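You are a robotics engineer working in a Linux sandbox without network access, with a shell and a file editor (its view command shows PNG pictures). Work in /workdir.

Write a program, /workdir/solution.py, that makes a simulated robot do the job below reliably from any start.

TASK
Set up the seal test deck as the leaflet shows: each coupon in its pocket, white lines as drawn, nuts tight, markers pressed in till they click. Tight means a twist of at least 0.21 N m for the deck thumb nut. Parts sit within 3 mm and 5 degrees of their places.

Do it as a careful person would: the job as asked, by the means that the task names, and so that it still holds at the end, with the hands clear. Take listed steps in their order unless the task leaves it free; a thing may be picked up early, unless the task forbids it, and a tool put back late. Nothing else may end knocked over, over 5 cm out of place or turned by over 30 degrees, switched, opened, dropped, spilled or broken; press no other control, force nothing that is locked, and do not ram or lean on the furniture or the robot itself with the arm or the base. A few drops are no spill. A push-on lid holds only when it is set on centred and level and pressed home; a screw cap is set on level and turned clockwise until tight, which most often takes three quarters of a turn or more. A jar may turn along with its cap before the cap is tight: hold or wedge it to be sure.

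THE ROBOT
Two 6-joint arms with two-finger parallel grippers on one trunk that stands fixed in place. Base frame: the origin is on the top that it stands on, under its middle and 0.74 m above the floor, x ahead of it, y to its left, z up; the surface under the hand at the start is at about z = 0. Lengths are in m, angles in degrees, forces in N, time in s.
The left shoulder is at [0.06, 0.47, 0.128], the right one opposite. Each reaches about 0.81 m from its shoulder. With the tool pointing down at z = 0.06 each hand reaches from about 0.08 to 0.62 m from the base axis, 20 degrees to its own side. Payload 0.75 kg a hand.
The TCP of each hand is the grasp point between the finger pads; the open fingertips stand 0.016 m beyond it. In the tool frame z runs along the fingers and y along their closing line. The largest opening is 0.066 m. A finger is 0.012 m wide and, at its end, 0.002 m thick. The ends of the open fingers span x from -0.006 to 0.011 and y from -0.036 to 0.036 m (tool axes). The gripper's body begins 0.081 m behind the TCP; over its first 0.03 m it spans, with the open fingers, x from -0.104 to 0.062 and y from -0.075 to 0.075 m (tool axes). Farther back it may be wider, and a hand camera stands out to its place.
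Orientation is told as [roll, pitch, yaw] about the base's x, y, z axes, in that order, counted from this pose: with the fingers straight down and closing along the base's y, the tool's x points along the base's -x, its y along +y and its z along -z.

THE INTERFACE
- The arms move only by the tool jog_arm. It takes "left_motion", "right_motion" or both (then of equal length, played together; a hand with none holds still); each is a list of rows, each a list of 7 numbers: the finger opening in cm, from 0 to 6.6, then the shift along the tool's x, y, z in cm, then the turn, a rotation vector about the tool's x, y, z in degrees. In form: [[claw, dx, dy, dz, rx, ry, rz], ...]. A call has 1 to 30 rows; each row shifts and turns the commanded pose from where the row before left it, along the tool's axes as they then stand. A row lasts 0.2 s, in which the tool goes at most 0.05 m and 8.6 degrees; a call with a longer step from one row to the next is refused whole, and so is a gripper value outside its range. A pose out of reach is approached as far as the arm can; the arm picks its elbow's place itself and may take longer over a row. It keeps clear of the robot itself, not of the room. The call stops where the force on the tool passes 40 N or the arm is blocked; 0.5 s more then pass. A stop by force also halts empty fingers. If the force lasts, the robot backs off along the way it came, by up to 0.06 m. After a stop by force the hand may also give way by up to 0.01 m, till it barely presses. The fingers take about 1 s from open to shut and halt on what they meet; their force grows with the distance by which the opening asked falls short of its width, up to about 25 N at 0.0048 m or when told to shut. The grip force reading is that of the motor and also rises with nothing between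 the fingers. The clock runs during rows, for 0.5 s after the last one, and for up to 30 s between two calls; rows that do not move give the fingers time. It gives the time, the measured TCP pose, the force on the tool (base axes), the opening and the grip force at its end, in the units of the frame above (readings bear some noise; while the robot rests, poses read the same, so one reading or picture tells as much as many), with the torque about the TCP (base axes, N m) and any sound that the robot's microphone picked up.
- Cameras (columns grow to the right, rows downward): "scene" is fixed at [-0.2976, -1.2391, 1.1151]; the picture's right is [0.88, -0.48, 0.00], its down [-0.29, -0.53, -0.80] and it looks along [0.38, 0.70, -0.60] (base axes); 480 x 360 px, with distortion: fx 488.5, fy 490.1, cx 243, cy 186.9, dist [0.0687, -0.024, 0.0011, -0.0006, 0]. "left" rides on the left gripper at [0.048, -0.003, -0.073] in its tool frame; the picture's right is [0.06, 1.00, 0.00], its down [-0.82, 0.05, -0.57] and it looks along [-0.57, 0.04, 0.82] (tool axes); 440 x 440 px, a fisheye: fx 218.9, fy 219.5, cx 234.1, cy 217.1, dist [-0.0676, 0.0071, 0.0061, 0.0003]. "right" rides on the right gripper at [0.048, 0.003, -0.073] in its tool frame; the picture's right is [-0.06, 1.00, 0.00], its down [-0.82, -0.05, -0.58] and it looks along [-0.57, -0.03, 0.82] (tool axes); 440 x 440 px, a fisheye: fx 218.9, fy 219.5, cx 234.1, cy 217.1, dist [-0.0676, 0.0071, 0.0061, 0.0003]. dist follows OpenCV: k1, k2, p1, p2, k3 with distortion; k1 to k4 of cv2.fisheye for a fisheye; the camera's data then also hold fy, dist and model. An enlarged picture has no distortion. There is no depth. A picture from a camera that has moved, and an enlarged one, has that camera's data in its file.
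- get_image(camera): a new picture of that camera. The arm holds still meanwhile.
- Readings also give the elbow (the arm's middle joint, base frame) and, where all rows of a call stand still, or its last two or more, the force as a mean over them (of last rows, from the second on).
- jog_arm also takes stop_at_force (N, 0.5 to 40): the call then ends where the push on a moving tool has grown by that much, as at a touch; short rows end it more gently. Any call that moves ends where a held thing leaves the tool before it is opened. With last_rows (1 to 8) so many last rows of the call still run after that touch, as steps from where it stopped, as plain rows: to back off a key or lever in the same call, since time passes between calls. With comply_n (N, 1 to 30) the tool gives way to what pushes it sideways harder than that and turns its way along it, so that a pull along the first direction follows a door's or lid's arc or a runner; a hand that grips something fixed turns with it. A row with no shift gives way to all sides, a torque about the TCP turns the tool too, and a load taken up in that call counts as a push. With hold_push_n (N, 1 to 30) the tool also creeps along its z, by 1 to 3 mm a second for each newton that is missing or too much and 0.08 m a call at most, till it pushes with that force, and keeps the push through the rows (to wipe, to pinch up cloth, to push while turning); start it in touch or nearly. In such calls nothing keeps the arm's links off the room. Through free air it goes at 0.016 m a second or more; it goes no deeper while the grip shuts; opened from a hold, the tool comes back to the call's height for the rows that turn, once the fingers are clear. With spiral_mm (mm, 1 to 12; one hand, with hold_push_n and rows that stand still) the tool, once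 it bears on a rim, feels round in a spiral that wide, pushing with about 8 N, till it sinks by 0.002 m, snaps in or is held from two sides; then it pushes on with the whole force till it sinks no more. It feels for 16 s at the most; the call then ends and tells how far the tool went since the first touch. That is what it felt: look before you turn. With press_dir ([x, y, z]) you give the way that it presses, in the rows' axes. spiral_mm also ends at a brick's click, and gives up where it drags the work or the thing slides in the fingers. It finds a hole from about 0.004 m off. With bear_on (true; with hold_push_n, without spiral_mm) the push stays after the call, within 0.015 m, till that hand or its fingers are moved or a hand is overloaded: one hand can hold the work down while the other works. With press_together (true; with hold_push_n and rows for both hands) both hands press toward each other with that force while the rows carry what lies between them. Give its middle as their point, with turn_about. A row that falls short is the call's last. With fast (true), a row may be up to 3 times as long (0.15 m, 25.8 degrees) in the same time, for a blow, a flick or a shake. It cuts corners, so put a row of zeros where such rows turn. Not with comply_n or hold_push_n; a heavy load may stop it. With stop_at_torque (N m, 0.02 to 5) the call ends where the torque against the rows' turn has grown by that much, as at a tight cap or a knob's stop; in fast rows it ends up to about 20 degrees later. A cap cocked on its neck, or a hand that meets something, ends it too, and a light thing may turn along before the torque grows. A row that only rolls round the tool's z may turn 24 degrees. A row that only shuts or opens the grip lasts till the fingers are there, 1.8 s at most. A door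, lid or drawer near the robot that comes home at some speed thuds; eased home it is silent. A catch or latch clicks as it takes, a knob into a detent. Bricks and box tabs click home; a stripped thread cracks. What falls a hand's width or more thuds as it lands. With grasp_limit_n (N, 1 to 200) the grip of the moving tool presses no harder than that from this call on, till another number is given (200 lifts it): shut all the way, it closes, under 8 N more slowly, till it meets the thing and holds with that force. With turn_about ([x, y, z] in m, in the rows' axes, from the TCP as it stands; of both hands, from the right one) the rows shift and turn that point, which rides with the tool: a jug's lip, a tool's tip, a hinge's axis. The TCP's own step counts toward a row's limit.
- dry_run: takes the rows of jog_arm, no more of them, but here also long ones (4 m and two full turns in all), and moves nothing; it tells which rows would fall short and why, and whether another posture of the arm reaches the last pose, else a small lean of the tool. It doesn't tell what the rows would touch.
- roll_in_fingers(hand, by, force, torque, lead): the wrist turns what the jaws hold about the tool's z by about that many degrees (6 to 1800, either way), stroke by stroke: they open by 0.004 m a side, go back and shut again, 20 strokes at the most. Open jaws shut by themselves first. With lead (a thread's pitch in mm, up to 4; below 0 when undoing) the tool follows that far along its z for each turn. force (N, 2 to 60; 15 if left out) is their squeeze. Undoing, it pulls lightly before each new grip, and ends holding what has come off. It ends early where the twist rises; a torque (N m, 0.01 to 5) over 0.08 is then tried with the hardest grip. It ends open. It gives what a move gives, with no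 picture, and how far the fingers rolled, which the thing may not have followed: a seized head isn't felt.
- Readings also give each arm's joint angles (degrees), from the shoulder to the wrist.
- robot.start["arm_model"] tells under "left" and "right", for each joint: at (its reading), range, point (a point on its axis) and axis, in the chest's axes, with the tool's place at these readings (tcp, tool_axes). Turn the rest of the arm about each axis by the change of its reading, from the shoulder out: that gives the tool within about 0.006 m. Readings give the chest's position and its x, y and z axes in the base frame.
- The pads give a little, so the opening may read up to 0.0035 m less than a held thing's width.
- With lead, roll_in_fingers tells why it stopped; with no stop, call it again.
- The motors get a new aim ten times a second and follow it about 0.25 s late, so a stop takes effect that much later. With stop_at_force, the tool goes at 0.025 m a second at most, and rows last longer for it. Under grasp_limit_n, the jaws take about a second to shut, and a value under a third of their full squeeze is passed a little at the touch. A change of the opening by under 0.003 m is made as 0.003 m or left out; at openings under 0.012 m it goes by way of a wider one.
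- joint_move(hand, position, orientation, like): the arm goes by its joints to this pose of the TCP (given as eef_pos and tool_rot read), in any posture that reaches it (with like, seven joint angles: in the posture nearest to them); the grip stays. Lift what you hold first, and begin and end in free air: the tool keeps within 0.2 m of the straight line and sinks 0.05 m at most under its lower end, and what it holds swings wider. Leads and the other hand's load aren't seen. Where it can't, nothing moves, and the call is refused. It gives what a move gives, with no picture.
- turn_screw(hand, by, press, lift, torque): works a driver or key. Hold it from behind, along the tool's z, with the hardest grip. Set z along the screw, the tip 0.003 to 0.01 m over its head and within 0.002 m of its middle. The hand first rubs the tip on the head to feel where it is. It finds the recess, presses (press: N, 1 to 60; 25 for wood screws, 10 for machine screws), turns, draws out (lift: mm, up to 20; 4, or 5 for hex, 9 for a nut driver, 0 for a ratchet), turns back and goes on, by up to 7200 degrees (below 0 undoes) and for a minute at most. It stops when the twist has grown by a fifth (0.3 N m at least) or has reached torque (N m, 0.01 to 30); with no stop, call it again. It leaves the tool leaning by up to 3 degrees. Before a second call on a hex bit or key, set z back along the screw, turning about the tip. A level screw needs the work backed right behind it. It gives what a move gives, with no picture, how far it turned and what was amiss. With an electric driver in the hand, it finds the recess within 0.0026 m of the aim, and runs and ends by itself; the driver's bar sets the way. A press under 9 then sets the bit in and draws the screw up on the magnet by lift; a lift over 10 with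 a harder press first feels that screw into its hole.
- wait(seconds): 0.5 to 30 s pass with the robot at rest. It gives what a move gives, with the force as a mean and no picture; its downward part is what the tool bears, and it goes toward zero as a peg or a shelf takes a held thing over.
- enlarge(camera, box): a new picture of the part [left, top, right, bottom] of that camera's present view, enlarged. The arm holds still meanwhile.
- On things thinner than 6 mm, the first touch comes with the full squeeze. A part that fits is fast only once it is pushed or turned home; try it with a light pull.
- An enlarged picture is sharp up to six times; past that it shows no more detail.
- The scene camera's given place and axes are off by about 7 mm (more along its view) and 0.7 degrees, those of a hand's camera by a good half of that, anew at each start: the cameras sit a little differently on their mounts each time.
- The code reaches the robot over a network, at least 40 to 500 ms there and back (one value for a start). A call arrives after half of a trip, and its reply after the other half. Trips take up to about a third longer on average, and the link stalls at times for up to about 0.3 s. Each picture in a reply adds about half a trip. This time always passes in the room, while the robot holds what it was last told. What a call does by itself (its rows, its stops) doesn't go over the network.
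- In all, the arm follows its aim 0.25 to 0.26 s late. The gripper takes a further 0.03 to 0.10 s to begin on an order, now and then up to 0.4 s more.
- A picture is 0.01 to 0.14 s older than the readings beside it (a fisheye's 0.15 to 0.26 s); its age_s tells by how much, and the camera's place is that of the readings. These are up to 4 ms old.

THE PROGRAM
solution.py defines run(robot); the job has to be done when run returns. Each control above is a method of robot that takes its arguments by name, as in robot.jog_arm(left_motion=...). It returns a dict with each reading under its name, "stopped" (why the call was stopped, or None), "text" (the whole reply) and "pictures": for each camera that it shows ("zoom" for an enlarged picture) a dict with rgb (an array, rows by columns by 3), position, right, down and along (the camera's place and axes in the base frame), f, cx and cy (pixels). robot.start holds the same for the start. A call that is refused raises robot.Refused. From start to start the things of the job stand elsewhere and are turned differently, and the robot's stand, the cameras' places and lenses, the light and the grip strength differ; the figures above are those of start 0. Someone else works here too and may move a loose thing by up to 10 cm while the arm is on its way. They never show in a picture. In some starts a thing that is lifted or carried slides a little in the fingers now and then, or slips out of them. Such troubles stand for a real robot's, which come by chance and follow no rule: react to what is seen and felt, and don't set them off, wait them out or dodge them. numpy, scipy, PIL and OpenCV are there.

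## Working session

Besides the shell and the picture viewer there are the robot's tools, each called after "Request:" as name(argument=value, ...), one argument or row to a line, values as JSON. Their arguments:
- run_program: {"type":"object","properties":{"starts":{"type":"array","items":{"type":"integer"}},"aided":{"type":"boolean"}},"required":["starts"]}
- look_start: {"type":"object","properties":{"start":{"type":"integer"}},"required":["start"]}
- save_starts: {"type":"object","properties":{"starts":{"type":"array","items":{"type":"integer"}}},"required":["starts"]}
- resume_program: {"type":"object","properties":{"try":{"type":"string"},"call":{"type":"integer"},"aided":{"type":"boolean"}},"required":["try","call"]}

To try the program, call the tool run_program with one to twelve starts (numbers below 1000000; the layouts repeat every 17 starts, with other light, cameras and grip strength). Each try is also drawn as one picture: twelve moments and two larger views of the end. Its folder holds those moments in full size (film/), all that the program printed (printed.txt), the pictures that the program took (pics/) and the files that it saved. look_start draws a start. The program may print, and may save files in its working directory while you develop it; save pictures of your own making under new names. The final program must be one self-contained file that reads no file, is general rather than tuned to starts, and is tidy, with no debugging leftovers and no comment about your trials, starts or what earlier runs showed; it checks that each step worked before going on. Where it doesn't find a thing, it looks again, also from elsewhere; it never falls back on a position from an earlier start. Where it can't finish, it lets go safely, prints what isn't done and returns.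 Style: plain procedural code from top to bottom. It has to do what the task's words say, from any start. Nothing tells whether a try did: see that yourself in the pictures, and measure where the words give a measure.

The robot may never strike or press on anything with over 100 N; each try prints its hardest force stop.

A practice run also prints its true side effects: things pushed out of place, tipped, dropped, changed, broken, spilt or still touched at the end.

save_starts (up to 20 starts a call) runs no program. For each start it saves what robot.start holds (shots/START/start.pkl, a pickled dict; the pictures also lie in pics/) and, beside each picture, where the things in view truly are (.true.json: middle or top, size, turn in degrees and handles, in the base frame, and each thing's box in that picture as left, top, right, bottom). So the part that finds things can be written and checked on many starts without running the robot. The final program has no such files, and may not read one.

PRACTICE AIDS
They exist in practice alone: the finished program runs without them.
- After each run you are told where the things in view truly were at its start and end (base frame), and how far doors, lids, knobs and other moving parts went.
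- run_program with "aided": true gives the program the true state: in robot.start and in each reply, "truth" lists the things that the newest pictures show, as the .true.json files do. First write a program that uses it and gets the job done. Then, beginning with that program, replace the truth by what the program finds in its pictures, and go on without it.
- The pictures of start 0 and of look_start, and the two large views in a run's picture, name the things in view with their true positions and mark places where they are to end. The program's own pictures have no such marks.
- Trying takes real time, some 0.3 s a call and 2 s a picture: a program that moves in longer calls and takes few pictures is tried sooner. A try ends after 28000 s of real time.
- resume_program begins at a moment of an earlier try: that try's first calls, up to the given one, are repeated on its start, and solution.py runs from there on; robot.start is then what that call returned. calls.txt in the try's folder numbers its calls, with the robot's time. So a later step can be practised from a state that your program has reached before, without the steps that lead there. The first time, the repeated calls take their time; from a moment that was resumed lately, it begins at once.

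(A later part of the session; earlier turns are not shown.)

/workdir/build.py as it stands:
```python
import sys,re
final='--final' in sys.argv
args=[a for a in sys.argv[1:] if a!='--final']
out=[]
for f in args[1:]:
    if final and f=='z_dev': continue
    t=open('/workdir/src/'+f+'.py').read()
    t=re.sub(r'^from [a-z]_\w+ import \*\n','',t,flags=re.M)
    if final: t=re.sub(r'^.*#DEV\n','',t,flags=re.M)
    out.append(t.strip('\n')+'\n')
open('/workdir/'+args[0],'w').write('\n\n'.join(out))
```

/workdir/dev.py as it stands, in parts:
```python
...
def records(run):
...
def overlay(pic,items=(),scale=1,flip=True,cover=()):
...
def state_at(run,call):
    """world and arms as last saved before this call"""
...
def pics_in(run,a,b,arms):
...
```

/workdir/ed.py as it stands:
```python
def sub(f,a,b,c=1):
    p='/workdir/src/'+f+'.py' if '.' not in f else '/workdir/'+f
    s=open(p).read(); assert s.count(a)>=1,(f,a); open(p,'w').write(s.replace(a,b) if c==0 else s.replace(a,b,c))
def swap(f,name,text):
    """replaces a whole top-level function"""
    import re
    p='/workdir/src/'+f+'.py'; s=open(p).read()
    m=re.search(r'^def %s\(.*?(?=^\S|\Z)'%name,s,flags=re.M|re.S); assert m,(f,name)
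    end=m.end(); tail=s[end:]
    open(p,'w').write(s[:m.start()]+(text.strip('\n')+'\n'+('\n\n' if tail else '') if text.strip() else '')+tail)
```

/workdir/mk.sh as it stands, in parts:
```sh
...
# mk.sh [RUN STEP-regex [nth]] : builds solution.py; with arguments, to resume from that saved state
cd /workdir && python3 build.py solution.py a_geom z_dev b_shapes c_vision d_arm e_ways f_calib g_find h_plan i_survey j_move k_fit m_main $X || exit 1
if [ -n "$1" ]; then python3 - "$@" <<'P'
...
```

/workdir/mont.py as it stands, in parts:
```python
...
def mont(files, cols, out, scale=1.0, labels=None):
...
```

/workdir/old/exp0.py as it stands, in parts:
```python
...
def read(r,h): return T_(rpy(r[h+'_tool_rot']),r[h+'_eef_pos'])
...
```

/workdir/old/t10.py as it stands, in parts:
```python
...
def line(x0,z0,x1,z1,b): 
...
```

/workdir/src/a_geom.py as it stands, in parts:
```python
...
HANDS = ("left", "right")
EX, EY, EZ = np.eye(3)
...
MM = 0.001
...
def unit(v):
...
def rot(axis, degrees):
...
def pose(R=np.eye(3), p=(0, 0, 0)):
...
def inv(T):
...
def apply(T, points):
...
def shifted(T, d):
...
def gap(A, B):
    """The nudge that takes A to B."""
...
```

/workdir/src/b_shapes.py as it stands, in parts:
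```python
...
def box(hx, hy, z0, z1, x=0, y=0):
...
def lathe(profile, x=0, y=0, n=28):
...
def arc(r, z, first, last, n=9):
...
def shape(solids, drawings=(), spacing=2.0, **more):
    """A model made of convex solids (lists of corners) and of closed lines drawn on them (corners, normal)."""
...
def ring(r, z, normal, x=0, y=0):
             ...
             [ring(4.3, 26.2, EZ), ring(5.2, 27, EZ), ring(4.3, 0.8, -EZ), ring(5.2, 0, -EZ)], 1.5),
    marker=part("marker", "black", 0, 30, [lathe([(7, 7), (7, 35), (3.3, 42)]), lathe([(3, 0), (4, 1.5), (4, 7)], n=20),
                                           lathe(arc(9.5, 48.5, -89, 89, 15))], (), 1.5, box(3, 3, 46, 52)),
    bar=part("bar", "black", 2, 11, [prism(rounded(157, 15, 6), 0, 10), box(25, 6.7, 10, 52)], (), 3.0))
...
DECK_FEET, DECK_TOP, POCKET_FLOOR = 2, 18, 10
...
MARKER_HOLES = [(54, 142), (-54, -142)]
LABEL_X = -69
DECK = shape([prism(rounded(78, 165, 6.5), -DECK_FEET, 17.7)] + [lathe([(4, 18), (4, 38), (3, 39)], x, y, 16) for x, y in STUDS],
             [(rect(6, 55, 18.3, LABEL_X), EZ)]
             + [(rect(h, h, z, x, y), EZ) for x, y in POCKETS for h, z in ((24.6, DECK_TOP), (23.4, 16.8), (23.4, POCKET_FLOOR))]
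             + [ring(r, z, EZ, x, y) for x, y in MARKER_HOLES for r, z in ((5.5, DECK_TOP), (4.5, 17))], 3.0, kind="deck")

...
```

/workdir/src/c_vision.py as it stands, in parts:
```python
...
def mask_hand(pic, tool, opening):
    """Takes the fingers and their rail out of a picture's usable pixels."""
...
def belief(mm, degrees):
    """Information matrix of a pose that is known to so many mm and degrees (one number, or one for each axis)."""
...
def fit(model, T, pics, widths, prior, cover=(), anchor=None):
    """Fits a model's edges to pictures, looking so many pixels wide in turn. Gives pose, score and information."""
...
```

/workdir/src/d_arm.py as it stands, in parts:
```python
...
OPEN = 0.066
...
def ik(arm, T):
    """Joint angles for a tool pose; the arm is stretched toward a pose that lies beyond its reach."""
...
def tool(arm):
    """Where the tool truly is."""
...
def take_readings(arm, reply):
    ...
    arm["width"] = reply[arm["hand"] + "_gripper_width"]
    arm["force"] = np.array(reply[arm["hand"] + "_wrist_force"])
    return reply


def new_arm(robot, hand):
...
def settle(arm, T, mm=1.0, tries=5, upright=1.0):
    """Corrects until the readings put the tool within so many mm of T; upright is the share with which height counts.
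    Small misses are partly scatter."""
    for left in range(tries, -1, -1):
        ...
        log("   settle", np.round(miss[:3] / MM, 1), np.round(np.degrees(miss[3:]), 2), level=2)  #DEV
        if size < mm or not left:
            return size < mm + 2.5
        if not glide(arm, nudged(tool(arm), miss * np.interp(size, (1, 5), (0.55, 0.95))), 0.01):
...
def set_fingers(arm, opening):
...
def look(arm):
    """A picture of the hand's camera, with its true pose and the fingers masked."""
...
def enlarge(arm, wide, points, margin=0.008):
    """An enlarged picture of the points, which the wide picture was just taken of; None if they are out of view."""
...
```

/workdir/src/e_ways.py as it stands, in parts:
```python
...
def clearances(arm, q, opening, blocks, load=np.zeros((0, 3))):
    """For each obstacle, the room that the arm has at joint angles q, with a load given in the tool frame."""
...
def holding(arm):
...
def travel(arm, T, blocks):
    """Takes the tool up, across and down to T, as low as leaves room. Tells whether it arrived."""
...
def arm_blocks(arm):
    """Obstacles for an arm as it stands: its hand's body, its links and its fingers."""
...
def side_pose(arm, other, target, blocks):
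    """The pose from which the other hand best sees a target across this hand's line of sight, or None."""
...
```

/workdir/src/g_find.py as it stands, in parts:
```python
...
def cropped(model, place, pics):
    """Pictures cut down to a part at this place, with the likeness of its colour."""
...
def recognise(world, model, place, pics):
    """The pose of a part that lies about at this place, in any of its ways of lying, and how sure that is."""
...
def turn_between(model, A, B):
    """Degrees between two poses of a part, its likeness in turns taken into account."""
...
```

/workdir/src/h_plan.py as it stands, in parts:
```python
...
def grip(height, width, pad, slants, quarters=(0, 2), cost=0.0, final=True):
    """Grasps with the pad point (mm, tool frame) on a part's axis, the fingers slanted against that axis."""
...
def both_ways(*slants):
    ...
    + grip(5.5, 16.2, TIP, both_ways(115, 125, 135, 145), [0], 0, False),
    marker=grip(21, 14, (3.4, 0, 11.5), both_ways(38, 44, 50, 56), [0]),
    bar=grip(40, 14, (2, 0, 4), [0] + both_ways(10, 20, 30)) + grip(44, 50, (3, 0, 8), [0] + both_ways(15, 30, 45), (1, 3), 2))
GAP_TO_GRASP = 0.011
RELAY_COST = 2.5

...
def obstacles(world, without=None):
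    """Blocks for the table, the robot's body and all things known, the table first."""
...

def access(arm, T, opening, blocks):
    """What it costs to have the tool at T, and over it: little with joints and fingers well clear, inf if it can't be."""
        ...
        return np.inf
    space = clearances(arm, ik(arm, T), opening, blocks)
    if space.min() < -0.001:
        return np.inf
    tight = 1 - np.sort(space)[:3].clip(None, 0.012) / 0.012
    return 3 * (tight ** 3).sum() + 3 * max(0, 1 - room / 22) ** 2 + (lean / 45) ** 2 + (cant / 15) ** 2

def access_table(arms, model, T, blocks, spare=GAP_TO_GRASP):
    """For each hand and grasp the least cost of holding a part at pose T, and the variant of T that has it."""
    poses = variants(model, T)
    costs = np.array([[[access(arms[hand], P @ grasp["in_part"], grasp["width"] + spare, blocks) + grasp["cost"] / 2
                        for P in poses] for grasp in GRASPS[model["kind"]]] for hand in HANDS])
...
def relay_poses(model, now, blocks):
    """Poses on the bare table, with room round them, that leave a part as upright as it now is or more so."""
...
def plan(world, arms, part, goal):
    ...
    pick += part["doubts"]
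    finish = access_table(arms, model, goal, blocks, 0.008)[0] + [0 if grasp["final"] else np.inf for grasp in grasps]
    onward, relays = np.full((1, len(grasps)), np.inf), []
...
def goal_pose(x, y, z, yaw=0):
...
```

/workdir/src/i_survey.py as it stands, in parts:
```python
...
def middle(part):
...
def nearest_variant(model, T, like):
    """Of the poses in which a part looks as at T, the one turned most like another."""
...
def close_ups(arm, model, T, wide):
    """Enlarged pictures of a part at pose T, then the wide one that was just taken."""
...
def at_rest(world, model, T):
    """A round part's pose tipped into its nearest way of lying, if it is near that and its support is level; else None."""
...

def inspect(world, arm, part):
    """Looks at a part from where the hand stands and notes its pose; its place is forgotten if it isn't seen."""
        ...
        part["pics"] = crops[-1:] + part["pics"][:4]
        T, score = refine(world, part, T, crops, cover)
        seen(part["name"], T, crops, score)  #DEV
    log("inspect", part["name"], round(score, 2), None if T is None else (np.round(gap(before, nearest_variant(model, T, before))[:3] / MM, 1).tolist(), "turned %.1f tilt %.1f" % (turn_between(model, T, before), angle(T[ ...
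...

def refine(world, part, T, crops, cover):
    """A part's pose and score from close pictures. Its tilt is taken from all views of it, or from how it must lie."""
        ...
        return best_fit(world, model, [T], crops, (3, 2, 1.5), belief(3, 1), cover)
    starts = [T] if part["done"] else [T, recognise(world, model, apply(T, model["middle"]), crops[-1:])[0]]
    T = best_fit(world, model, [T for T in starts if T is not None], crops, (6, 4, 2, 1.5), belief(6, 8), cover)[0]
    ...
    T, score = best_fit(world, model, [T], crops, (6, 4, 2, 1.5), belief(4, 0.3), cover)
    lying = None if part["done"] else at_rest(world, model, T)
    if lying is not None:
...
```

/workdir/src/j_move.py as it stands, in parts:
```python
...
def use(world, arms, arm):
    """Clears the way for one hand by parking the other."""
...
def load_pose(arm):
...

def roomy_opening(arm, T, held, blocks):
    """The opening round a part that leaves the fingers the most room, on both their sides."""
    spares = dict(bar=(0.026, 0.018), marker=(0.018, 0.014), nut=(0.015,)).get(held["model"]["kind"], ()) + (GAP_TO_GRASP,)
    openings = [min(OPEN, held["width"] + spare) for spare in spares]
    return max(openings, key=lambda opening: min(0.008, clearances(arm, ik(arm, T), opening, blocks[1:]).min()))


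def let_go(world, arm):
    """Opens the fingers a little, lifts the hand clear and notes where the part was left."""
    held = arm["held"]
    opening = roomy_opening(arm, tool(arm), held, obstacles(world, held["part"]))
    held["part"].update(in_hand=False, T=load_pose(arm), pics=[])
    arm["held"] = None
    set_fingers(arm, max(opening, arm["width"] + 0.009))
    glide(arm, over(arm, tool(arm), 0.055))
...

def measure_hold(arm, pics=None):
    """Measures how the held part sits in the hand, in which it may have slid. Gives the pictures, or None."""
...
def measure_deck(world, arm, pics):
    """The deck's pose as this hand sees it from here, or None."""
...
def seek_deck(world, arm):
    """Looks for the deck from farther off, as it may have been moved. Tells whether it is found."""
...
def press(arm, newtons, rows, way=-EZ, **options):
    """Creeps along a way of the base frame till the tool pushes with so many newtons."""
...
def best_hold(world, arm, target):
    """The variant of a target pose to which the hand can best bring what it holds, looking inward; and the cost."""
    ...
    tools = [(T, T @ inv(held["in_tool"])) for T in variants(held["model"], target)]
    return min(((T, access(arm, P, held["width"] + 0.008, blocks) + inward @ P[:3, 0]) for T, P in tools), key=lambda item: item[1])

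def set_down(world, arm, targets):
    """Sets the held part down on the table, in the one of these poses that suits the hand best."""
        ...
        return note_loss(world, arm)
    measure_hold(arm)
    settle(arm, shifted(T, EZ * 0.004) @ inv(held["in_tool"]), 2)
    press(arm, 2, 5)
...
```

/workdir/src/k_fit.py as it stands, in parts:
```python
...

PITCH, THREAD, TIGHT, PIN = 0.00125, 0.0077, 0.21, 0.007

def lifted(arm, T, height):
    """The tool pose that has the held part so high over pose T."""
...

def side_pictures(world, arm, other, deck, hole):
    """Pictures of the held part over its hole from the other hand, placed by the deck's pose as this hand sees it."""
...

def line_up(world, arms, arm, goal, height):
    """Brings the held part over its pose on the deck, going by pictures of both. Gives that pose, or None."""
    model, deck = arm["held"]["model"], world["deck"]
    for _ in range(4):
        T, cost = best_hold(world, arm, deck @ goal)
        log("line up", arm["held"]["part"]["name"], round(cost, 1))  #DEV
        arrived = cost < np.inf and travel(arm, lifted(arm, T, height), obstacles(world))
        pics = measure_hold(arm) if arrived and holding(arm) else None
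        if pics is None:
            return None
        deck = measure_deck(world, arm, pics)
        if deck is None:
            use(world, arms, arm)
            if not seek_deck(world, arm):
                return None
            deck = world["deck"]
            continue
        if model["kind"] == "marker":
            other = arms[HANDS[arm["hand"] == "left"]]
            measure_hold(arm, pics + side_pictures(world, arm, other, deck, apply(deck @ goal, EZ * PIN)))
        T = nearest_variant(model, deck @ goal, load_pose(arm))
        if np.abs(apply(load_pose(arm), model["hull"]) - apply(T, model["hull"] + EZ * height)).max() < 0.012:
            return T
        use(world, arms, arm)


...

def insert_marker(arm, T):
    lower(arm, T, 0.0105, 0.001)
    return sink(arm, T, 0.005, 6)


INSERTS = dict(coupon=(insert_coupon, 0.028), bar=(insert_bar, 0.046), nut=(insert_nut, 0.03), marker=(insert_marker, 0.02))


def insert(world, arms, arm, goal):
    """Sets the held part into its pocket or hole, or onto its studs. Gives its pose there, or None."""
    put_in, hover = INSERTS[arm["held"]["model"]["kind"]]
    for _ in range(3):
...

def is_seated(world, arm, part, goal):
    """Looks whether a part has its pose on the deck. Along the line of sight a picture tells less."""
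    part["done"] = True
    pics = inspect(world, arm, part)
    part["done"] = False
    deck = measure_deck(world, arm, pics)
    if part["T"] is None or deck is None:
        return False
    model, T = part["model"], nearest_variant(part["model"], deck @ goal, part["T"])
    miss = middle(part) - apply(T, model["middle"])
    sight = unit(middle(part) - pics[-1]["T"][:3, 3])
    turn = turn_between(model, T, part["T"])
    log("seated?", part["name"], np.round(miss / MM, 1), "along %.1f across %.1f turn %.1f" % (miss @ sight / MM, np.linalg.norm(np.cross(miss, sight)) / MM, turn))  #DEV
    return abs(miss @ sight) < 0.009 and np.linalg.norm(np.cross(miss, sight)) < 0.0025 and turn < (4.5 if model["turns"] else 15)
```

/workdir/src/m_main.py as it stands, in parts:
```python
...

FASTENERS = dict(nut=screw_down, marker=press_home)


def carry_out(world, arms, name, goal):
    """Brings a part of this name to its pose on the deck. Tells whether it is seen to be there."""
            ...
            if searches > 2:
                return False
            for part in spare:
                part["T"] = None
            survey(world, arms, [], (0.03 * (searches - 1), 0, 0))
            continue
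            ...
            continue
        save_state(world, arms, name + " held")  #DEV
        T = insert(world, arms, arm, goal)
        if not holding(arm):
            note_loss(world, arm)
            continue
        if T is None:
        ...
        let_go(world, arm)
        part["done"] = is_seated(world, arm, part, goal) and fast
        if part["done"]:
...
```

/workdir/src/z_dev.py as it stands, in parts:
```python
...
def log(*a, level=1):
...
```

```bash
cd /workdir && export OMP_NUM_THREADS=1 OPENBLAS_NUM_THREADS=1; cat > q1.py <<'P'
from dev import *
from k_fit import *
run='runs/019_start36'
w,A=state_at(run,660); arm=A['left']
part=w['parts'][arm['held']['part']]; arm['held'].update(part=part,model=part['model']); m=part['model']
P={r['id']:r for r in records(run) if r['kind']=='pic'}
own=pics_in(run,3,4,A)[::-1]; side=pics_in(run,5,6,A)[::-1]
arm['q']=P[3]['q']; arm['width']=P[3]['width']; A['right']['q']=P[5]['q']
RING=shape([], [ring(r, z, EZ, x, y) for x, y in MARKER_HOLES for r, z in ((5.5, DECK_TOP), (4.5, 17))], 1.0)
def rep(word,D):
    T=load_pose(arm); G=D@goal_pose(*MARKER_HOLES[0],11)
    print(word,'pin',np.round((T[:3,3]-G[:3,3])*1000,1),'ball',np.round((apply(T,EZ*0.0485)-apply(G,EZ*0.0485))*1000,1))
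for p in side: mask_hand(p,tool(arm),arm['width'])
D=measure_deck(w,arm,own); E=measure_deck(w,A['right'],side); rep('pick',D)
for nm,X,pp in (('own',D,own),('side',E,side)):
    Y,s,_=fit(RING,X,pp[:1],(5,3,1.5),belief(1.5,0.02)); print(nm,'ring',np.round(gap(X,Y)[:3]*1000,1),round(s,2))
    if nm=='own': D=Y
    else: E=Y
side=[dict(p,T=D@inv(E)@p['T']) for p in side]
T0=load_pose(arm); hand=tool(arm); axes = np.kron(np.eye(2), hand[:3, :3]); prior = axes @ belief((3, 0.3, 3), (0.5, 5, 0.5)) @ axes.T
for name,pp,widths in (('own',own,(5,3,2,1.5)),('side',side,(10,7,5,3,2)),('both',own+side,(10,7,5,3,2)),('both',own+side,(14,10,7,5,3,2,1.5))):
    crops=cropped(m,apply(T0,m['middle']),pp)
    T,s,_=fit(m,T0,crops,widths,prior); arm['held']['in_tool']=inv(hand)@T; rep(name+' %.2f'%s,D)
ims=[overlay(dict(p,rgb=(p['rgb']*(0.5+0.5*p['free'][...,None])).astype(np.uint8)),[(m,T),(RING,D)],700/max(p['free'].shape)) for p in (own[0],side[0])]
mont(ims,2,'v/a.png',1,['a','b'])
P
python3 q1.py
```

```text
pick pin [ 0.8 -2.9 19.7] ball [ 1.2 -2.4 19.7]
own ring [ 0.9 -1.7 -0.8] 0.25
side ring [ 0.2  0.4 -0.2] 0.56
own 0.44 pin [ 0.1 -0.1 21.5] ball [ 0.5 -2.3 21.4]
side 0.48 pin [ 0.2  2.7 21.1] ball [ 0.5  2.6 21.1]
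both 0.42 pin [ 0.1  2.4 21.7] ball [ 0.3  1.9 21.7]
both 0.37 pin [ 0.1  2.6 21.5] ball [ 0.4  2.1 21.5]
```

View /workdir/v/a.png

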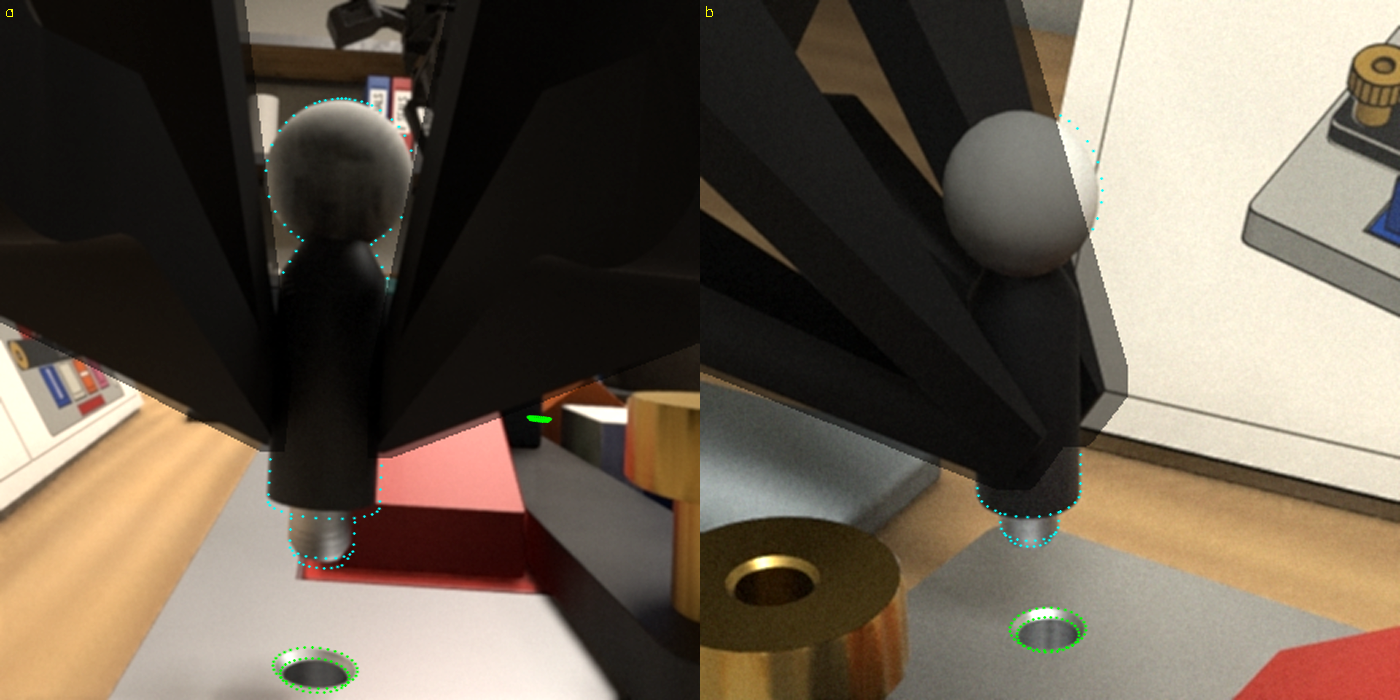

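```bash
cd /workdir && export OMP_NUM_THREADS=1 OPENBLAS_NUM_THREADS=1; python3 - <<'P'
from ed import *
sub('b_shapes','''[lathe([(7, 7), (7, 35), (3.3, 42)]), lathe([(3, 0), (4, 1.5), (4, 7)], n=20),
                                           lathe(arc(9.5, 48.5, -89, 89, 15))]''','''[lathe([(6.9, 7), (6.9, 34.6), (3.3, 41.5)]), lathe([(2.9, 0), (3.7, 1.5), (3.7, 7)], n=20),
                                           lathe(arc(9.4, 48, -89, 89, 15))]''')
sub('b_shapes','''LABEL_X = -69
''','''LABEL_X = -69
HOLE_RIMS = [ring(r, z, EZ, x, y) for x, y in MARKER_HOLES for r, z in ((5.3, DECK_TOP), (4.4, 17.1))]
HOLES = shape([], HOLE_RIMS, 1.0)
''')
sub('b_shapes','''             + [ring(r, z, EZ, x, y) for x, y in MARKER_HOLES for r, z in ((5.5, DECK_TOP), (4.5, 17))], 3.0, kind="deck")''','''             + HOLE_RIMS, 3.0, kind="deck")''')
sub('h_plan','''    marker=grip(21, 14, (3.4, 0, 11.5), both_ways(38, 44, 50, 56), [0]),''','''    marker=grip(21, 14, (3.4, 0, 12), both_ways(38, 44, 50, 56), [0]) + grip(28, 14, (3.4, 0, 12), both_ways(50, 56), [0], 0.5)
    + grip(18, 14, (3.4, 0, 12), both_ways(75, 105), [0], 0, False) + grip(30, 14, (3.4, 0, 12), both_ways(75, 105), [0], 0, False),''')
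sub('h_plan','GAP_TO_GRASP = 0.011\n','GAPS_TO_GRASP = dict(coupon=(0.011, 0.008), bar=(0.026, 0.018, 0.011, 0.008), marker=(0.018, 0.014, 0.011, 0.008), nut=(0.015, 0.011, 0.008))\n')
sub('h_plan','def access(arm, T, opening, blocks):','def access(arm, T, width, blocks):')
sub('h_plan','clearances(arm, ik(arm, T), opening, blocks)','clearances(arm, ik(arm, T), width + 0.008, blocks)')
sub('h_plan','clip(None, 0.012) / 0.012','clip(None, 0.013) / 0.013')
sub('h_plan','def access_table(arms, model, T, blocks, spare=GAP_TO_GRASP):','def access_table(arms, model, T, blocks):')
sub('h_plan','grasp["width"] + spare, blocks)','grasp["width"], blocks)')
sub('h_plan','access_table(arms, model, goal, blocks, 0.008)','access_table(arms, model, goal, blocks)')
sub('j_move','held["width"] + 0.008, blocks)','held["width"], blocks)')
swap('j_move','roomy_opening','''
def roomy_opening(arm, T, held, blocks):
    """The opening round a part that leaves the fingers the most room, on both their sides."""
    openings = [min(OPEN, held["width"] + spare) for spare in GAPS_TO_GRASP[held["model"]["kind"]]]
    return max(openings, key=lambda opening: min((opening - held["width"]) / 2 - 0.002,
                                                 np.sort(clearances(arm, ik(arm, T), opening, blocks[1:]))[:2].clip(None, 0.008).mean()))
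''')
sub('j_move','set_fingers(arm, max(opening, arm["width"] + 0.009))','set_fingers(arm, max(opening, arm["width"] + 0.008))')
swap('j_move','measure_hold','''
def own_pictures(arm):
    wide = look(arm)
    return close_ups(arm, arm["held"]["model"], load_pose(arm), wide)


def measure_hold(arm, pics, widths=(5, 3, 2, 1.5)):
    """Measures how the held part sits in the hand, in which it may have slid. Tells whether the pictures show it."""
    held = arm["held"]
    model, T, hand = held["model"], load_pose(arm), tool(arm)
    axes = np.kron(np.eye(2), hand[:3, :3])
    prior = axes @ belief((3, 0.3, 3), (0.5, 5, 0.5)) @ axes.T
    crops = cropped(model, apply(T, model["middle"]), pics)
    slides = [pose(rot(EY, turn), np.multiply(shift, MM)) for turn, shift in
              [(0, (0, 0, 0)), (0, (0, 0, 6)), (0, (0, 0, -5)), (0, (5, 0, 0)), (0, (-5, 0, 0)), (12, (0, 0, 0)), (-12, (0, 0, 0))]]
    fits = [fit(model, hand @ slide @ held["in_tool"], crops, widths, prior, anchor=T)[:2] for slide in slides]
    T, score = max([(fits[0][0], fits[0][1] + 0.04)] + fits[1:], key=lambda item: item[1])
    seen("held " + held["part"]["name"], T, pics, score)  #DEV
    change = gap(held["in_tool"], inv(hand) @ T)  #DEV
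    log("hold", round(score, 2), np.round(change[:3] / MM, 1), np.round(np.degrees(change[3:]), 1), "w", arm["width"], [round(s, 2) for _, s in fits])  #DEV
    if score > 0.3:
        held["in_tool"] = inv(hand) @ T
    return score > 0.3
''')
sub('j_move','    measure_hold(arm)\n','    measure_hold(arm, own_pictures(arm))\n')
swap('k_fit','side_pictures','''
def hole_pictures(world, viewer, arm, goal):
    """One hand's pictures of the held marker over its hole, and the deck's pose as they show it there, or None."""
    marker = arm["held"]["model"]
    wide = look(viewer)
    close = enlarge(viewer, wide, np.vstack([apply(load_pose(arm), marker["hull"]), apply(world["deck"] @ goal, box(5, 5, 7, 7) * MM)]), 0.005)
    pics = [wide] if close is None else [close, wide]
    deck = measure_deck(world, viewer, pics)
    if deck is not None:
        deck = fit(HOLES, deck, pics[:1], (5, 3, 1.5), belief(1.5, 0.02), [(marker, load_pose(arm))])[0]
    return pics, deck


def measure_marker(world, arms, arm, goal):
    """Measures the held marker and the deck, also from the side, as one camera can't judge the pin's distance.
    Tells whether the marker shows, and gives the deck's pose or None."""
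    other = arms[HANDS[arm["hand"] == "left"]]
    T = side_pose(arm, other, apply(world["deck"] @ goal, EZ * 0.011), obstacles(world))
    aside = T is not None and travel(other, T, obstacles(world) + arm_blocks(arm))
    pics, deck = hole_pictures(world, arm, arm, goal)
    more, from_there = hole_pictures(world, other, arm, goal) if aside and deck is not None else ([], None)
    if from_there is not None:
        pics += [dict(pic, T=deck @ inv(from_there) @ pic["T"]) for pic in more]
    return measure_hold(arm, pics, (10, 7, 5, 3, 2)), deck
''')
swap('k_fit','line_up','''
def line_up(world, arms, arm, goal, height):
    """Brings the held part over its pose on the deck, going by pictures of both. Gives that pose, or None."""
    model, deck = arm["held"]["model"], world["deck"]
    for _ in range(4):
        T, cost = best_hold(world, arm, deck @ goal)
        log("line up", arm["held"]["part"]["name"], round(cost, 1))  #DEV
        if cost == np.inf or not travel(arm, lifted(arm, T, height), obstacles(world)) or not holding(arm):
            return None
        if model["kind"] == "marker":
            shown, deck = measure_marker(world, arms, arm, goal)
        else:
            pics = own_pictures(arm)
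            shown, deck = measure_hold(arm, pics), measure_deck(world, arm, pics)
        if not shown:
            return None
        if deck is not None:
            T = nearest_variant(model, deck @ goal, load_pose(arm))
            if np.abs(apply(load_pose(arm), model["hull"]) - apply(T, model["hull"] + EZ * height)).max() < 0.012:
                return T
        use(world, arms, arm)
        if deck is None and not seek_deck(world, arm):
            return None
        deck = world["deck"] if deck is None else deck
''')
sub('k_fit','PITCH, THREAD, TIGHT, PIN = 0.00125, 0.0077, 0.21, 0.007','PITCH, THREAD, TIGHT = 0.00125, 0.0077, 0.21')
swap('k_fit','insert_marker','''
def insert_marker(arm, T):
    """Presses the marker in till it clicks; feels round for the hole if it doesn't."""
    arm["clicked"] = False
    lower(arm, T, 0.0105, 0.002)
    for newtons, options in ((13, {}), (20, dict(spiral_mm=2.5)), (28, {})):
        if holding(arm) and not arm["clicked"] and (newtons < 25 or height_over(arm, T) < 0.0055):
            press(arm, newtons, 10, **options)
            where(arm, T, "press %d" % newtons)  #DEV
    return arm["clicked"]
''')
swap('k_fit','press_home','')
sub('d_arm','''    arm["force"] = np.array(reply[arm["hand"] + "_wrist_force"])
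''','''    arm["force"] = np.array(reply[arm["hand"] + "_wrist_force"])
    arm["clicked"] = arm.get("clicked") or any(line.startswith("heard") and ("snap" in line or "click" in line) for line in reply["text"].split("\\n"))
''')
sub('d_arm','''        if size < mm or not left:
''','''        if size < mm or not left or arm["force"] @ unit(miss[:3]) < -9:
''')
sub('d_arm','''    Small misses are partly scatter."""''','''    Small misses are partly scatter; it doesn't push on against a touch."""''')
swap('k_fit','is_seated','''
def is_seated(world, arm, part, goal):
    """Looks whether a part has its pose on the deck. Along the line of sight a picture tells less, as of a round part's tilt."""
    pics = inspect(world, arm, part, False)
    deck = measure_deck(world, arm, pics)
    if part["T"] is None or deck is None:
        return False
    model, T = part["model"], nearest_variant(part["model"], deck @ goal, part["T"])
    miss = middle(part) - apply(T, model["middle"])
    sight = unit(middle(part) - pics[-1]["T"][:3, 3])
    misses = [abs(miss @ sight), np.linalg.norm(np.cross(miss, sight)), turn_between(model, T, part["T"])]
    log("seated?", part["name"], np.round(miss / MM, 1), "along %.1f across %.1f turn %.1f" % (miss @ sight / MM, misses[1] / MM, misses[2]))  #DEV
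    return np.less(misses, (0.009, 0.0025, 4.5) if model["turns"] else (0.015, 0.006, 20)).all()


def fit_held(world, arms, arm, goal):
    """Fits the held part to the deck, or else sets it aside. Tells whether it is seen to be in its place."""
    held = arm["held"]
    part, model = held["part"], held["model"]
    T = insert(world, arms, arm, goal)
    if T is None:
        use(world, arms, arm)
        set_down(world, arm, relay_poses(model, load_pose(arm), obstacles(world)))
        return False
    save_state(world, arms, part["name"] + " in")  #DEV
    for _ in range(3):
        part["fast"] = model["kind"] == "marker" or model["kind"] == "nut" and screw_down(arm, T)
        let_go(world, arm)
        seated = is_seated(world, arm, part, goal)
        if model["kind"] != "nut" or part["fast"] or not seated:
            break
        arm["held"], T = held, world["deck"] @ goal
        regrip(arm, T, 0.004, -140)
    if arm["held"] is not None:
        let_go(world, arm)
    return seated and model["turns"] or part["fast"]
''')
sub('i_survey','def inspect(world, arm, part):','def inspect(world, arm, part, loose=True):')
sub('i_survey','refine(world, part, T, crops, cover)\n        seen','refine(world, part, T, crops, cover, loose)\n        seen')
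sub('i_survey','def refine(world, part, T, crops, cover):','def refine(world, part, T, crops, cover, loose):')
sub('i_survey','''[T] if part["done"] else [T, recognise(world, model, apply(T, model["middle"]), crops[-1:])[0]]''','''[T, recognise(world, model, apply(T, model["middle"]), crops[-1:])[0]] if loose else [T]''')
sub('i_survey','''None if part["done"] else at_rest(world, model, T)''','''at_rest(world, model, T) if loose else None''')
sub('j_move','''    held = arm["held"]
    T = min((best_hold(world, arm, T) for T in targets), key=lambda item: item[1])[0]
    travel(arm, shifted(T, EZ * 0.02) @ inv(held["in_tool"]), obstacles(world))
''','''    held = arm["held"]
    T = min((best_hold(world, arm, T) for T in targets), key=lambda item: item[1])[0]
    if holding(arm):
        travel(arm, shifted(T, EZ * 0.02) @ inv(held["in_tool"]), obstacles(world))
''')
s=open('src/m_main.py').read()
a=s.index('        save_state(world, arms, name + " held")'); b=s.index('    return False\n\n\ndef run')
s=s[:a]+'''        save_state(world, arms, name + " held")  #DEV
        if fit_held(world, arms, arm, goal):
            part.update(done=True, T=world["deck"] @ goal)
            return True
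'''+s[b:]
s=s.replace('FASTENERS = dict(nut=screw_down, marker=press_home)\n\n\n','')
open('src/m_main.py','w').write(s)
P
./mk.sh 017_start36 "marker"; cat t3.py
```

```text
resume at call 642 of [642]
from data import *
from h_plan import *
D=pickle.load(open('data.pkl','rb')); FO=pickle.load(open('found.pkl','rb')); REF=pickle.load(open('ref.pkl','rb'))
def world_of(run):
    world,out=FO[run]; world=dict(world); parts=[]
    src=[(r[0],r[1]) for r in REF[run]]
    if len(src)<13: src=[(n,T) for n,T,s in out]
    for n,T in src:
        if n=='bar': T=[o[1] for o in out if o[0]=='bar'][0]
        parts.append(dict(name=n,model=MODELS[n],T=T,done=False,doubts=0))
    world['parts']=parts
    for a in D[run]['arms'].values(): a['q']=ik(a,parking(a))
    return world,D[run]['arms']
def one(run):
    world,arms=world_of(run); o=[]; t0=time.time()
    for n,g in STEPS:
        goal=world['deck']@g
        part=min([p for p in world['parts'] if p['name']==n and not p['done']],key=lambda p:np.linalg.norm(p['T'][:3,3]-goal[:3,3])); w=n[:4]+':'
        for k in range(4):
            m=plan(world,arms,part,goal)
            if m is None: w+='NONE'; break
            P=m['T']@m['grasp']['in_part']
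            w+='%s%d'%(m['arm']['hand'][0].upper(),angle(P[:3,2],-EZ))+('(%.1f/%.1f)'%(m['pick'],m['cost']) if m['cost']>4 and k==0 else '')
            part['T']=m['target']
            if m['final']: break
        part['T']=goal; part['done']=True; o.append(w)
    print(run[-2:],' '.join(o),'%.0fs'%(time.time()-t0),flush=True)
if __name__=='__main__':
    from multiprocessing import Pool
    runs=[r for r in RUNS if len(sys.argv)<2 or r[-2:] in sys.argv[1:]]
    with Pool(2) as p: p.map(one,runs,1)
```

Request:
resume_program(
  try="017_start36",
  call=642,
  aided=true,
)

```text
start 36: the program ran to its end; ended at 1443 s after 104 calls; force stops 1, the hardest at 40 N; side effects: none; picture: runs/020_start36/film.png
truly, at the start (base frame, m): deck plate middle [0.375, -0.013, 0.021], turned -94.0 degrees; ramp coupon middle [0.489, 0.375, 0.028], turned 64.0 degrees; dome coupon middle [0.38, -0.334, 0.026], turned -90.0 degrees; barrel coupon middle [0.36, 0.289, 0.027], turned -90.0 degrees; step coupon middle [0.449, -0.336, 0.027], turned 19.0 degrees; groove coupon middle [0.205, -0.236, 0.018], turned -170.0 degrees; flat coupon middle [0.343, 0.4, 0.023], turned 164.0 degrees; ridge coupon middle [0.299, -0.273, 0.027], turned -43.0 degrees; cone coupon middle [0.528, 0.268, 0.023], turned -101.0 degrees; clamp bar middle [0.37, -0.409, 0.043], turned 0.0 degrees; deck thumb nut middle [0.207, 0.157, 0.014], turned -123.0 degrees; tracking marker middle [0.266, 0.259, 0.016], turned 43.0 degrees; deck thumb nut middle [0.139, 0.184, 0.014], turned -23.0 degrees; tracking marker middle [0.414, 0.445, 0.008], turned 112.0 degrees; deck leaflet middle [0.622, -0.028, 0.133], turned -88.0 degrees; coupon board middle [0.37, 0.299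, 0.011], turned -90.0 degrees
truly, at the end (base frame, m): deck plate middle [0.375, -0.013, 0.021], turned -94.0 degrees; ramp coupon middle [0.416, 0.071, 0.032], turned -94.0 degrees; dome coupon middle [0.411, 0.013, 0.03], turned -94.0 degrees; barrel coupon middle [0.407, -0.045, 0.031], turned -95.0 degrees; step coupon middle [0.403, -0.102, 0.031], turned -4.0 degrees; groove coupon middle [0.348, 0.076, 0.03], turned 86.0 degrees; flat coupon middle [0.344, 0.018, 0.027], turned 86.0 degrees; ridge coupon middle [0.34, -0.039, 0.031], turned -4.0 degrees; cone coupon middle [0.335, -0.097, 0.031], turned 176.0 degrees; clamp bar middle [0.375, -0.012, 0.047], turned -94.0 degrees; deck thumb nut middle [0.386, 0.128, 0.043], turned -158.0 degrees; tracking marker middle [0.44, 0.124, 0.042], turned 76.0 degrees; deck thumb nut middle [0.364, -0.155, 0.043], turned 73.0 degrees; tracking marker middle [0.311, -0.151, 0.042], turned -88.0 degrees; yellow hose plug middle [0.287, 0.493, 0.015], turned 0.0 degrees; red hose plug middle [0.32, 0.493, 0.015], turned 1.0 degrees
```

```bash
cd /workdir && ls src && wc -l src/* && cat mk.sh && cat lg && ls runs | tail -8 && W=200 ./lg 020_start36 0 100000 | head -120
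```

```text
a_geom.py
b_shapes.py
c_vision.py
d_arm.py
e_ways.py
f_calib.py
g_find.py
h_plan.py
i_survey.py
j_move.py
k_fit.py
m_main.py
x_collect.py
x_sysid.py
x_try.py
z_dev.py
   81 src/a_geom.py
  138 src/b_shapes.py
  178 src/c_vision.py
  173 src/d_arm.py
   93 src/e_ways.py
  160 src/f_calib.py
  220 src/g_find.py
  128 src/h_plan.py
  113 src/i_survey.py
  171 src/j_move.py
  222 src/k_fit.py
   55 src/m_main.py
   55 src/x_collect.py
   23 src/x_sysid.py
   31 src/x_try.py
   56 src/z_dev.py
 1897 total
#!/bin/bash
# mk.sh [RUN STEP-regex [nth]] : builds solution.py; with arguments, to resume from that saved state
cd /workdir && python3 build.py solution.py a_geom z_dev b_shapes c_vision d_arm e_ways f_calib g_find h_plan i_survey j_move k_fit m_main $X || exit 1
if [ -n "$1" ]; then python3 - "$@" <<'P'
import sys,re,base64,pickle; sys.path.insert(0,'/workdir')
from dev import records
S=[r for r in records('runs/'+sys.argv[1]) if r['kind']=='state' and re.fullmatch(sys.argv[2],r['step'])]
r=S[int(sys.argv[3]) if len(sys.argv)>3 else 0]
s=open('solution.py').read().replace('RESUME = None','RESUME = %r'%base64.b64encode(pickle.dumps(r)).decode())
open('solution.py','w').write(s); print('resume at call',r['call'],'of',[x['call'] for x in S])
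P
fi
python3 -c "import solution"
#!/bin/bash
# lg RUN [first call] [last call] [regex]
f=$(ls -d /workdir/runs/$1* | head -1)/log.txt
sed "s/np.float64//g; s/, 'stops so far[^']*'//; s/  */ /g" $f | grep -v "> [a-z_]* \['stops so far" | awk -v a=${2:-0} -v b=${3:-99999} '{n=substr($1,2)+0; if (n>=a && n<=b) print}' | grep -E "${4:-.}" | if [ -z "$4" ]; then grep -v settle; else cat; fi | cut -c1-${W:-300}
013_start37
014_start36
015_start36
016_start36
017_start36
018_start36
019_start36
020_start36
[642 0s p0] === marker left final 6.7 lean 30 grasp 6
[647 1223s p2] inspect marker 0.79 ([0.6, -0.7, 4.0], 'turned 0.5 tilt 86.5')
[651 1231s p2] at grasp [-0.6 -0.6 0.4] [-1.2 0. 1.1] 0.028
[652 1232s p2] shut 0.0126
[653 1234s p2] line up marker 2.2
[657 1245s p4] deck 0.6 [-0.5 1.2 0.7] [ 0.5 -0.4 0.4]
[659 1245s p6] deck 0.57 [ 0.6 0.2 -0.1] [0.3 0.2 0.1]
[659 1245s p6] hold 0.55 [-0.4 0.1 -1.8] [-0.1 0.1 0.1] w 0.0126 [(0.51), (0.51), (0.51), (0.51), (0.51), (0.51), (0.51)]
[666 1257s p6] at over [0.6 1.1 9.8] [0.1 0. 0.1] [ 1.7 0. -1.2] 0.0126
[667 1259s p6] at down [ 0.3 -0.2 2.5] [0.1 0.2 0.4] [1.2 0. 1.7] 0.0126
[668 1262s p6] at press 13 [ 0.7 -1.2 0.7] [-1.1 -0.1 0.3] [-4.3 4.8 12.8] 0.0126
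[669 1278s p6] > jog_arm ['the left tool went since the first touch: [0.0004, -0.0002, 0.0]']
[669 1278s p6] at press 20 [ 0.8 -1.1 0.7] [-0.7 0.4 -0.3] [-9.1 9.3 13.1] 0.0126
[670 1281s p6] > jog_arm ['heard: snap']
[670 1281s p6] at press 28 [ 0.3 -4.5 -4.5] [-2.4 0.6 -0.6] [-15.2 14.1 24.3] 0.0127
[671 1282s p6] > jog_arm ['stopped in row 1 (left hand): the force on the tool passed its limit at 40 N (the readings are from after the stop); the commanded pose is now the measured one']
[675 1286s p8] inspect marker 0.9 ([-0.3, 2.4, 4.1], 'turned 0.6 tilt 1.4')
[675 1286s p8] deck 0.72 [-1.4 -4. 2.5] [-1.1 0.7 -0.4]
[675 1286s p8] seated? marker [-0.5 2.8 2.1] along -3.4 across 1.1 turn 0.6
[675 1286s p8] === marker left final 9.5 lean 36 grasp 8
[680 1303s p10] inspect marker 1.0 ([1.2, -0.1, 0.5], 'turned 1.1 tilt 86.5')
[683 1310s p10] at grasp [3.7 0. 6.4] [-6.6 -1. 14.7] 0.025
[683 1310s p10] shut 0.0255
[686 1315s p10] === marker left final 9.7 lean 37 grasp 9
[687 1315s p10] no way
[687 1315s p10] === marker left final 10.1 lean 31 grasp 10
[691 1328s p12] inspect marker 0.89 ([0.1, -0.6, -0.0], 'turned 0.0 tilt 86.5')
[695 1336s p12] at grasp [-0. -0.3 -1.1] [ 0.9 -2.3 -0.3] 0.025
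[696 1338s p12] shut 0.0126
[697 1340s p12] line up marker 3.4
[702 1353s p14] deck 0.54 [-2.3 0.2 1.1] [-0. -0.3 0.4]
[704 1353s p16] deck 0.33 [ 1.7 2.4 -0.1] [ 0.3 -0.1 -0.3]
[704 1353s p16] hold 0.64 [ 0. 0.2 -0. ] [ 0. -0. -0.] w 0.0126 [(0.6), (0.6), (0.6), (0.6), (0.6), (0.6), (0.6)]
[711 1365s p16] at over [ 1.4 0.1 11.9] [-0.1 -0.3 0.1] [ 0.6 -0.1 -0.5] 0.0126
[712 1367s p16] at down [ 0.8 -2.3 10.3] [-1.1 -0. 0.1] [-0.5 0.1 1.2] 0.0126
[713 1370s p16] at press 13 [ 2.8 -7.9 7.2] [-2.7 -1.1 -0.1] [-1.9 6.7 13.7] 0.0126
[714 1387s p16] > jog_arm ['the left tool went since the first touch: [0.0028, -0.0018, -0.0003]']
[714 1387s p16] at press 20 [ 4.9 -9.4 6.7] [-2.3 -0.4 -0.3] [-0.5 -1. 6.7] 0.0126
[715 1389s p16] line up marker 3.3
[719 1392s p18] deck 0.53 [-1.9 -0.4 0.8] [-0.3 -0.5 0.3]
[721 1392s p20] deck 0.35 [ 0.6 1.3 -0.9] [-0.2 0.3 -0.1]
[721 1392s p20] hold 0.59 [-1.8 0. 0.9] [ 0.1 -2.8 -0.2] w 0.0126 [(0.55), (0.54), (0.55), (0.43), (0.55), (0.55), (0.55)]
[722 1398s p20] line up marker 2.6
[726 1403s p22] deck 0.53 [-0.6 -1.2 0.3] [-0.8 -1.5 0. ]
[728 1403s p24] deck 0.37 [0.6 0.3 0. ] [-0. 0.3 -0.3]
[728 1403s p24] hold 0.62 [-0.3 -0.1 0.3] [-0. -1. 0.1] w 0.0126 [(0.58), (0.58), (0.58), (0.58), (0.58), (0.58), (0.58)]
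[735 1415s p24] at over [-1.6 -0.2 9.2] [-0.1 0. -0.2] [ 0.5 0.5 -1.5] 0.0126
[736 1417s p24] at down [-0.3 -1. 7.6] [-0.6 -0.1 0.2] [-3.4 5.7 5.6] 0.0126
[737 1420s p24] at press 13 [ 2.7 -4.6 7.6] [-1.9 -0.8 -0.2] [-2.2 7. 14.2] 0.0126
[738 1423s p24] > jog_arm ['the left tool went since the first touch: [-0.0003, 0.002, -0.0056]', 'stopped in row 10 (left hand): it sank and bears again, or is held from two sides; the commanded pose
[738 1423s p24] at press 20 [ 3. -3.6 2.4] [-3.7 -1.7 0.3] [-2.3 4.7 5. ] 0.0126
[739 1426s p24] > jog_arm ['heard: snap']
[739 1426s p24] at press 28 [ 11. -12.9 -7.7] [-6.5 -4. 0.2] [-4.7 14.6 18.8] 0.0103
[744 1431s p26] inspect marker 0.86 ([-10.5, 12.1, 8.5], 'turned 4.8 tilt 4.3')
[744 1431s p26] deck 0.54 [-1.2 -0.8 0.5] [-0.1 0.2 -0.4]
[744 1431s p26] seated? marker [ 0.4 -0.7 -0.4] along 0.8 across 0.4 turn 4.4
[746 1443s p26] wall 320.7233169078827
```

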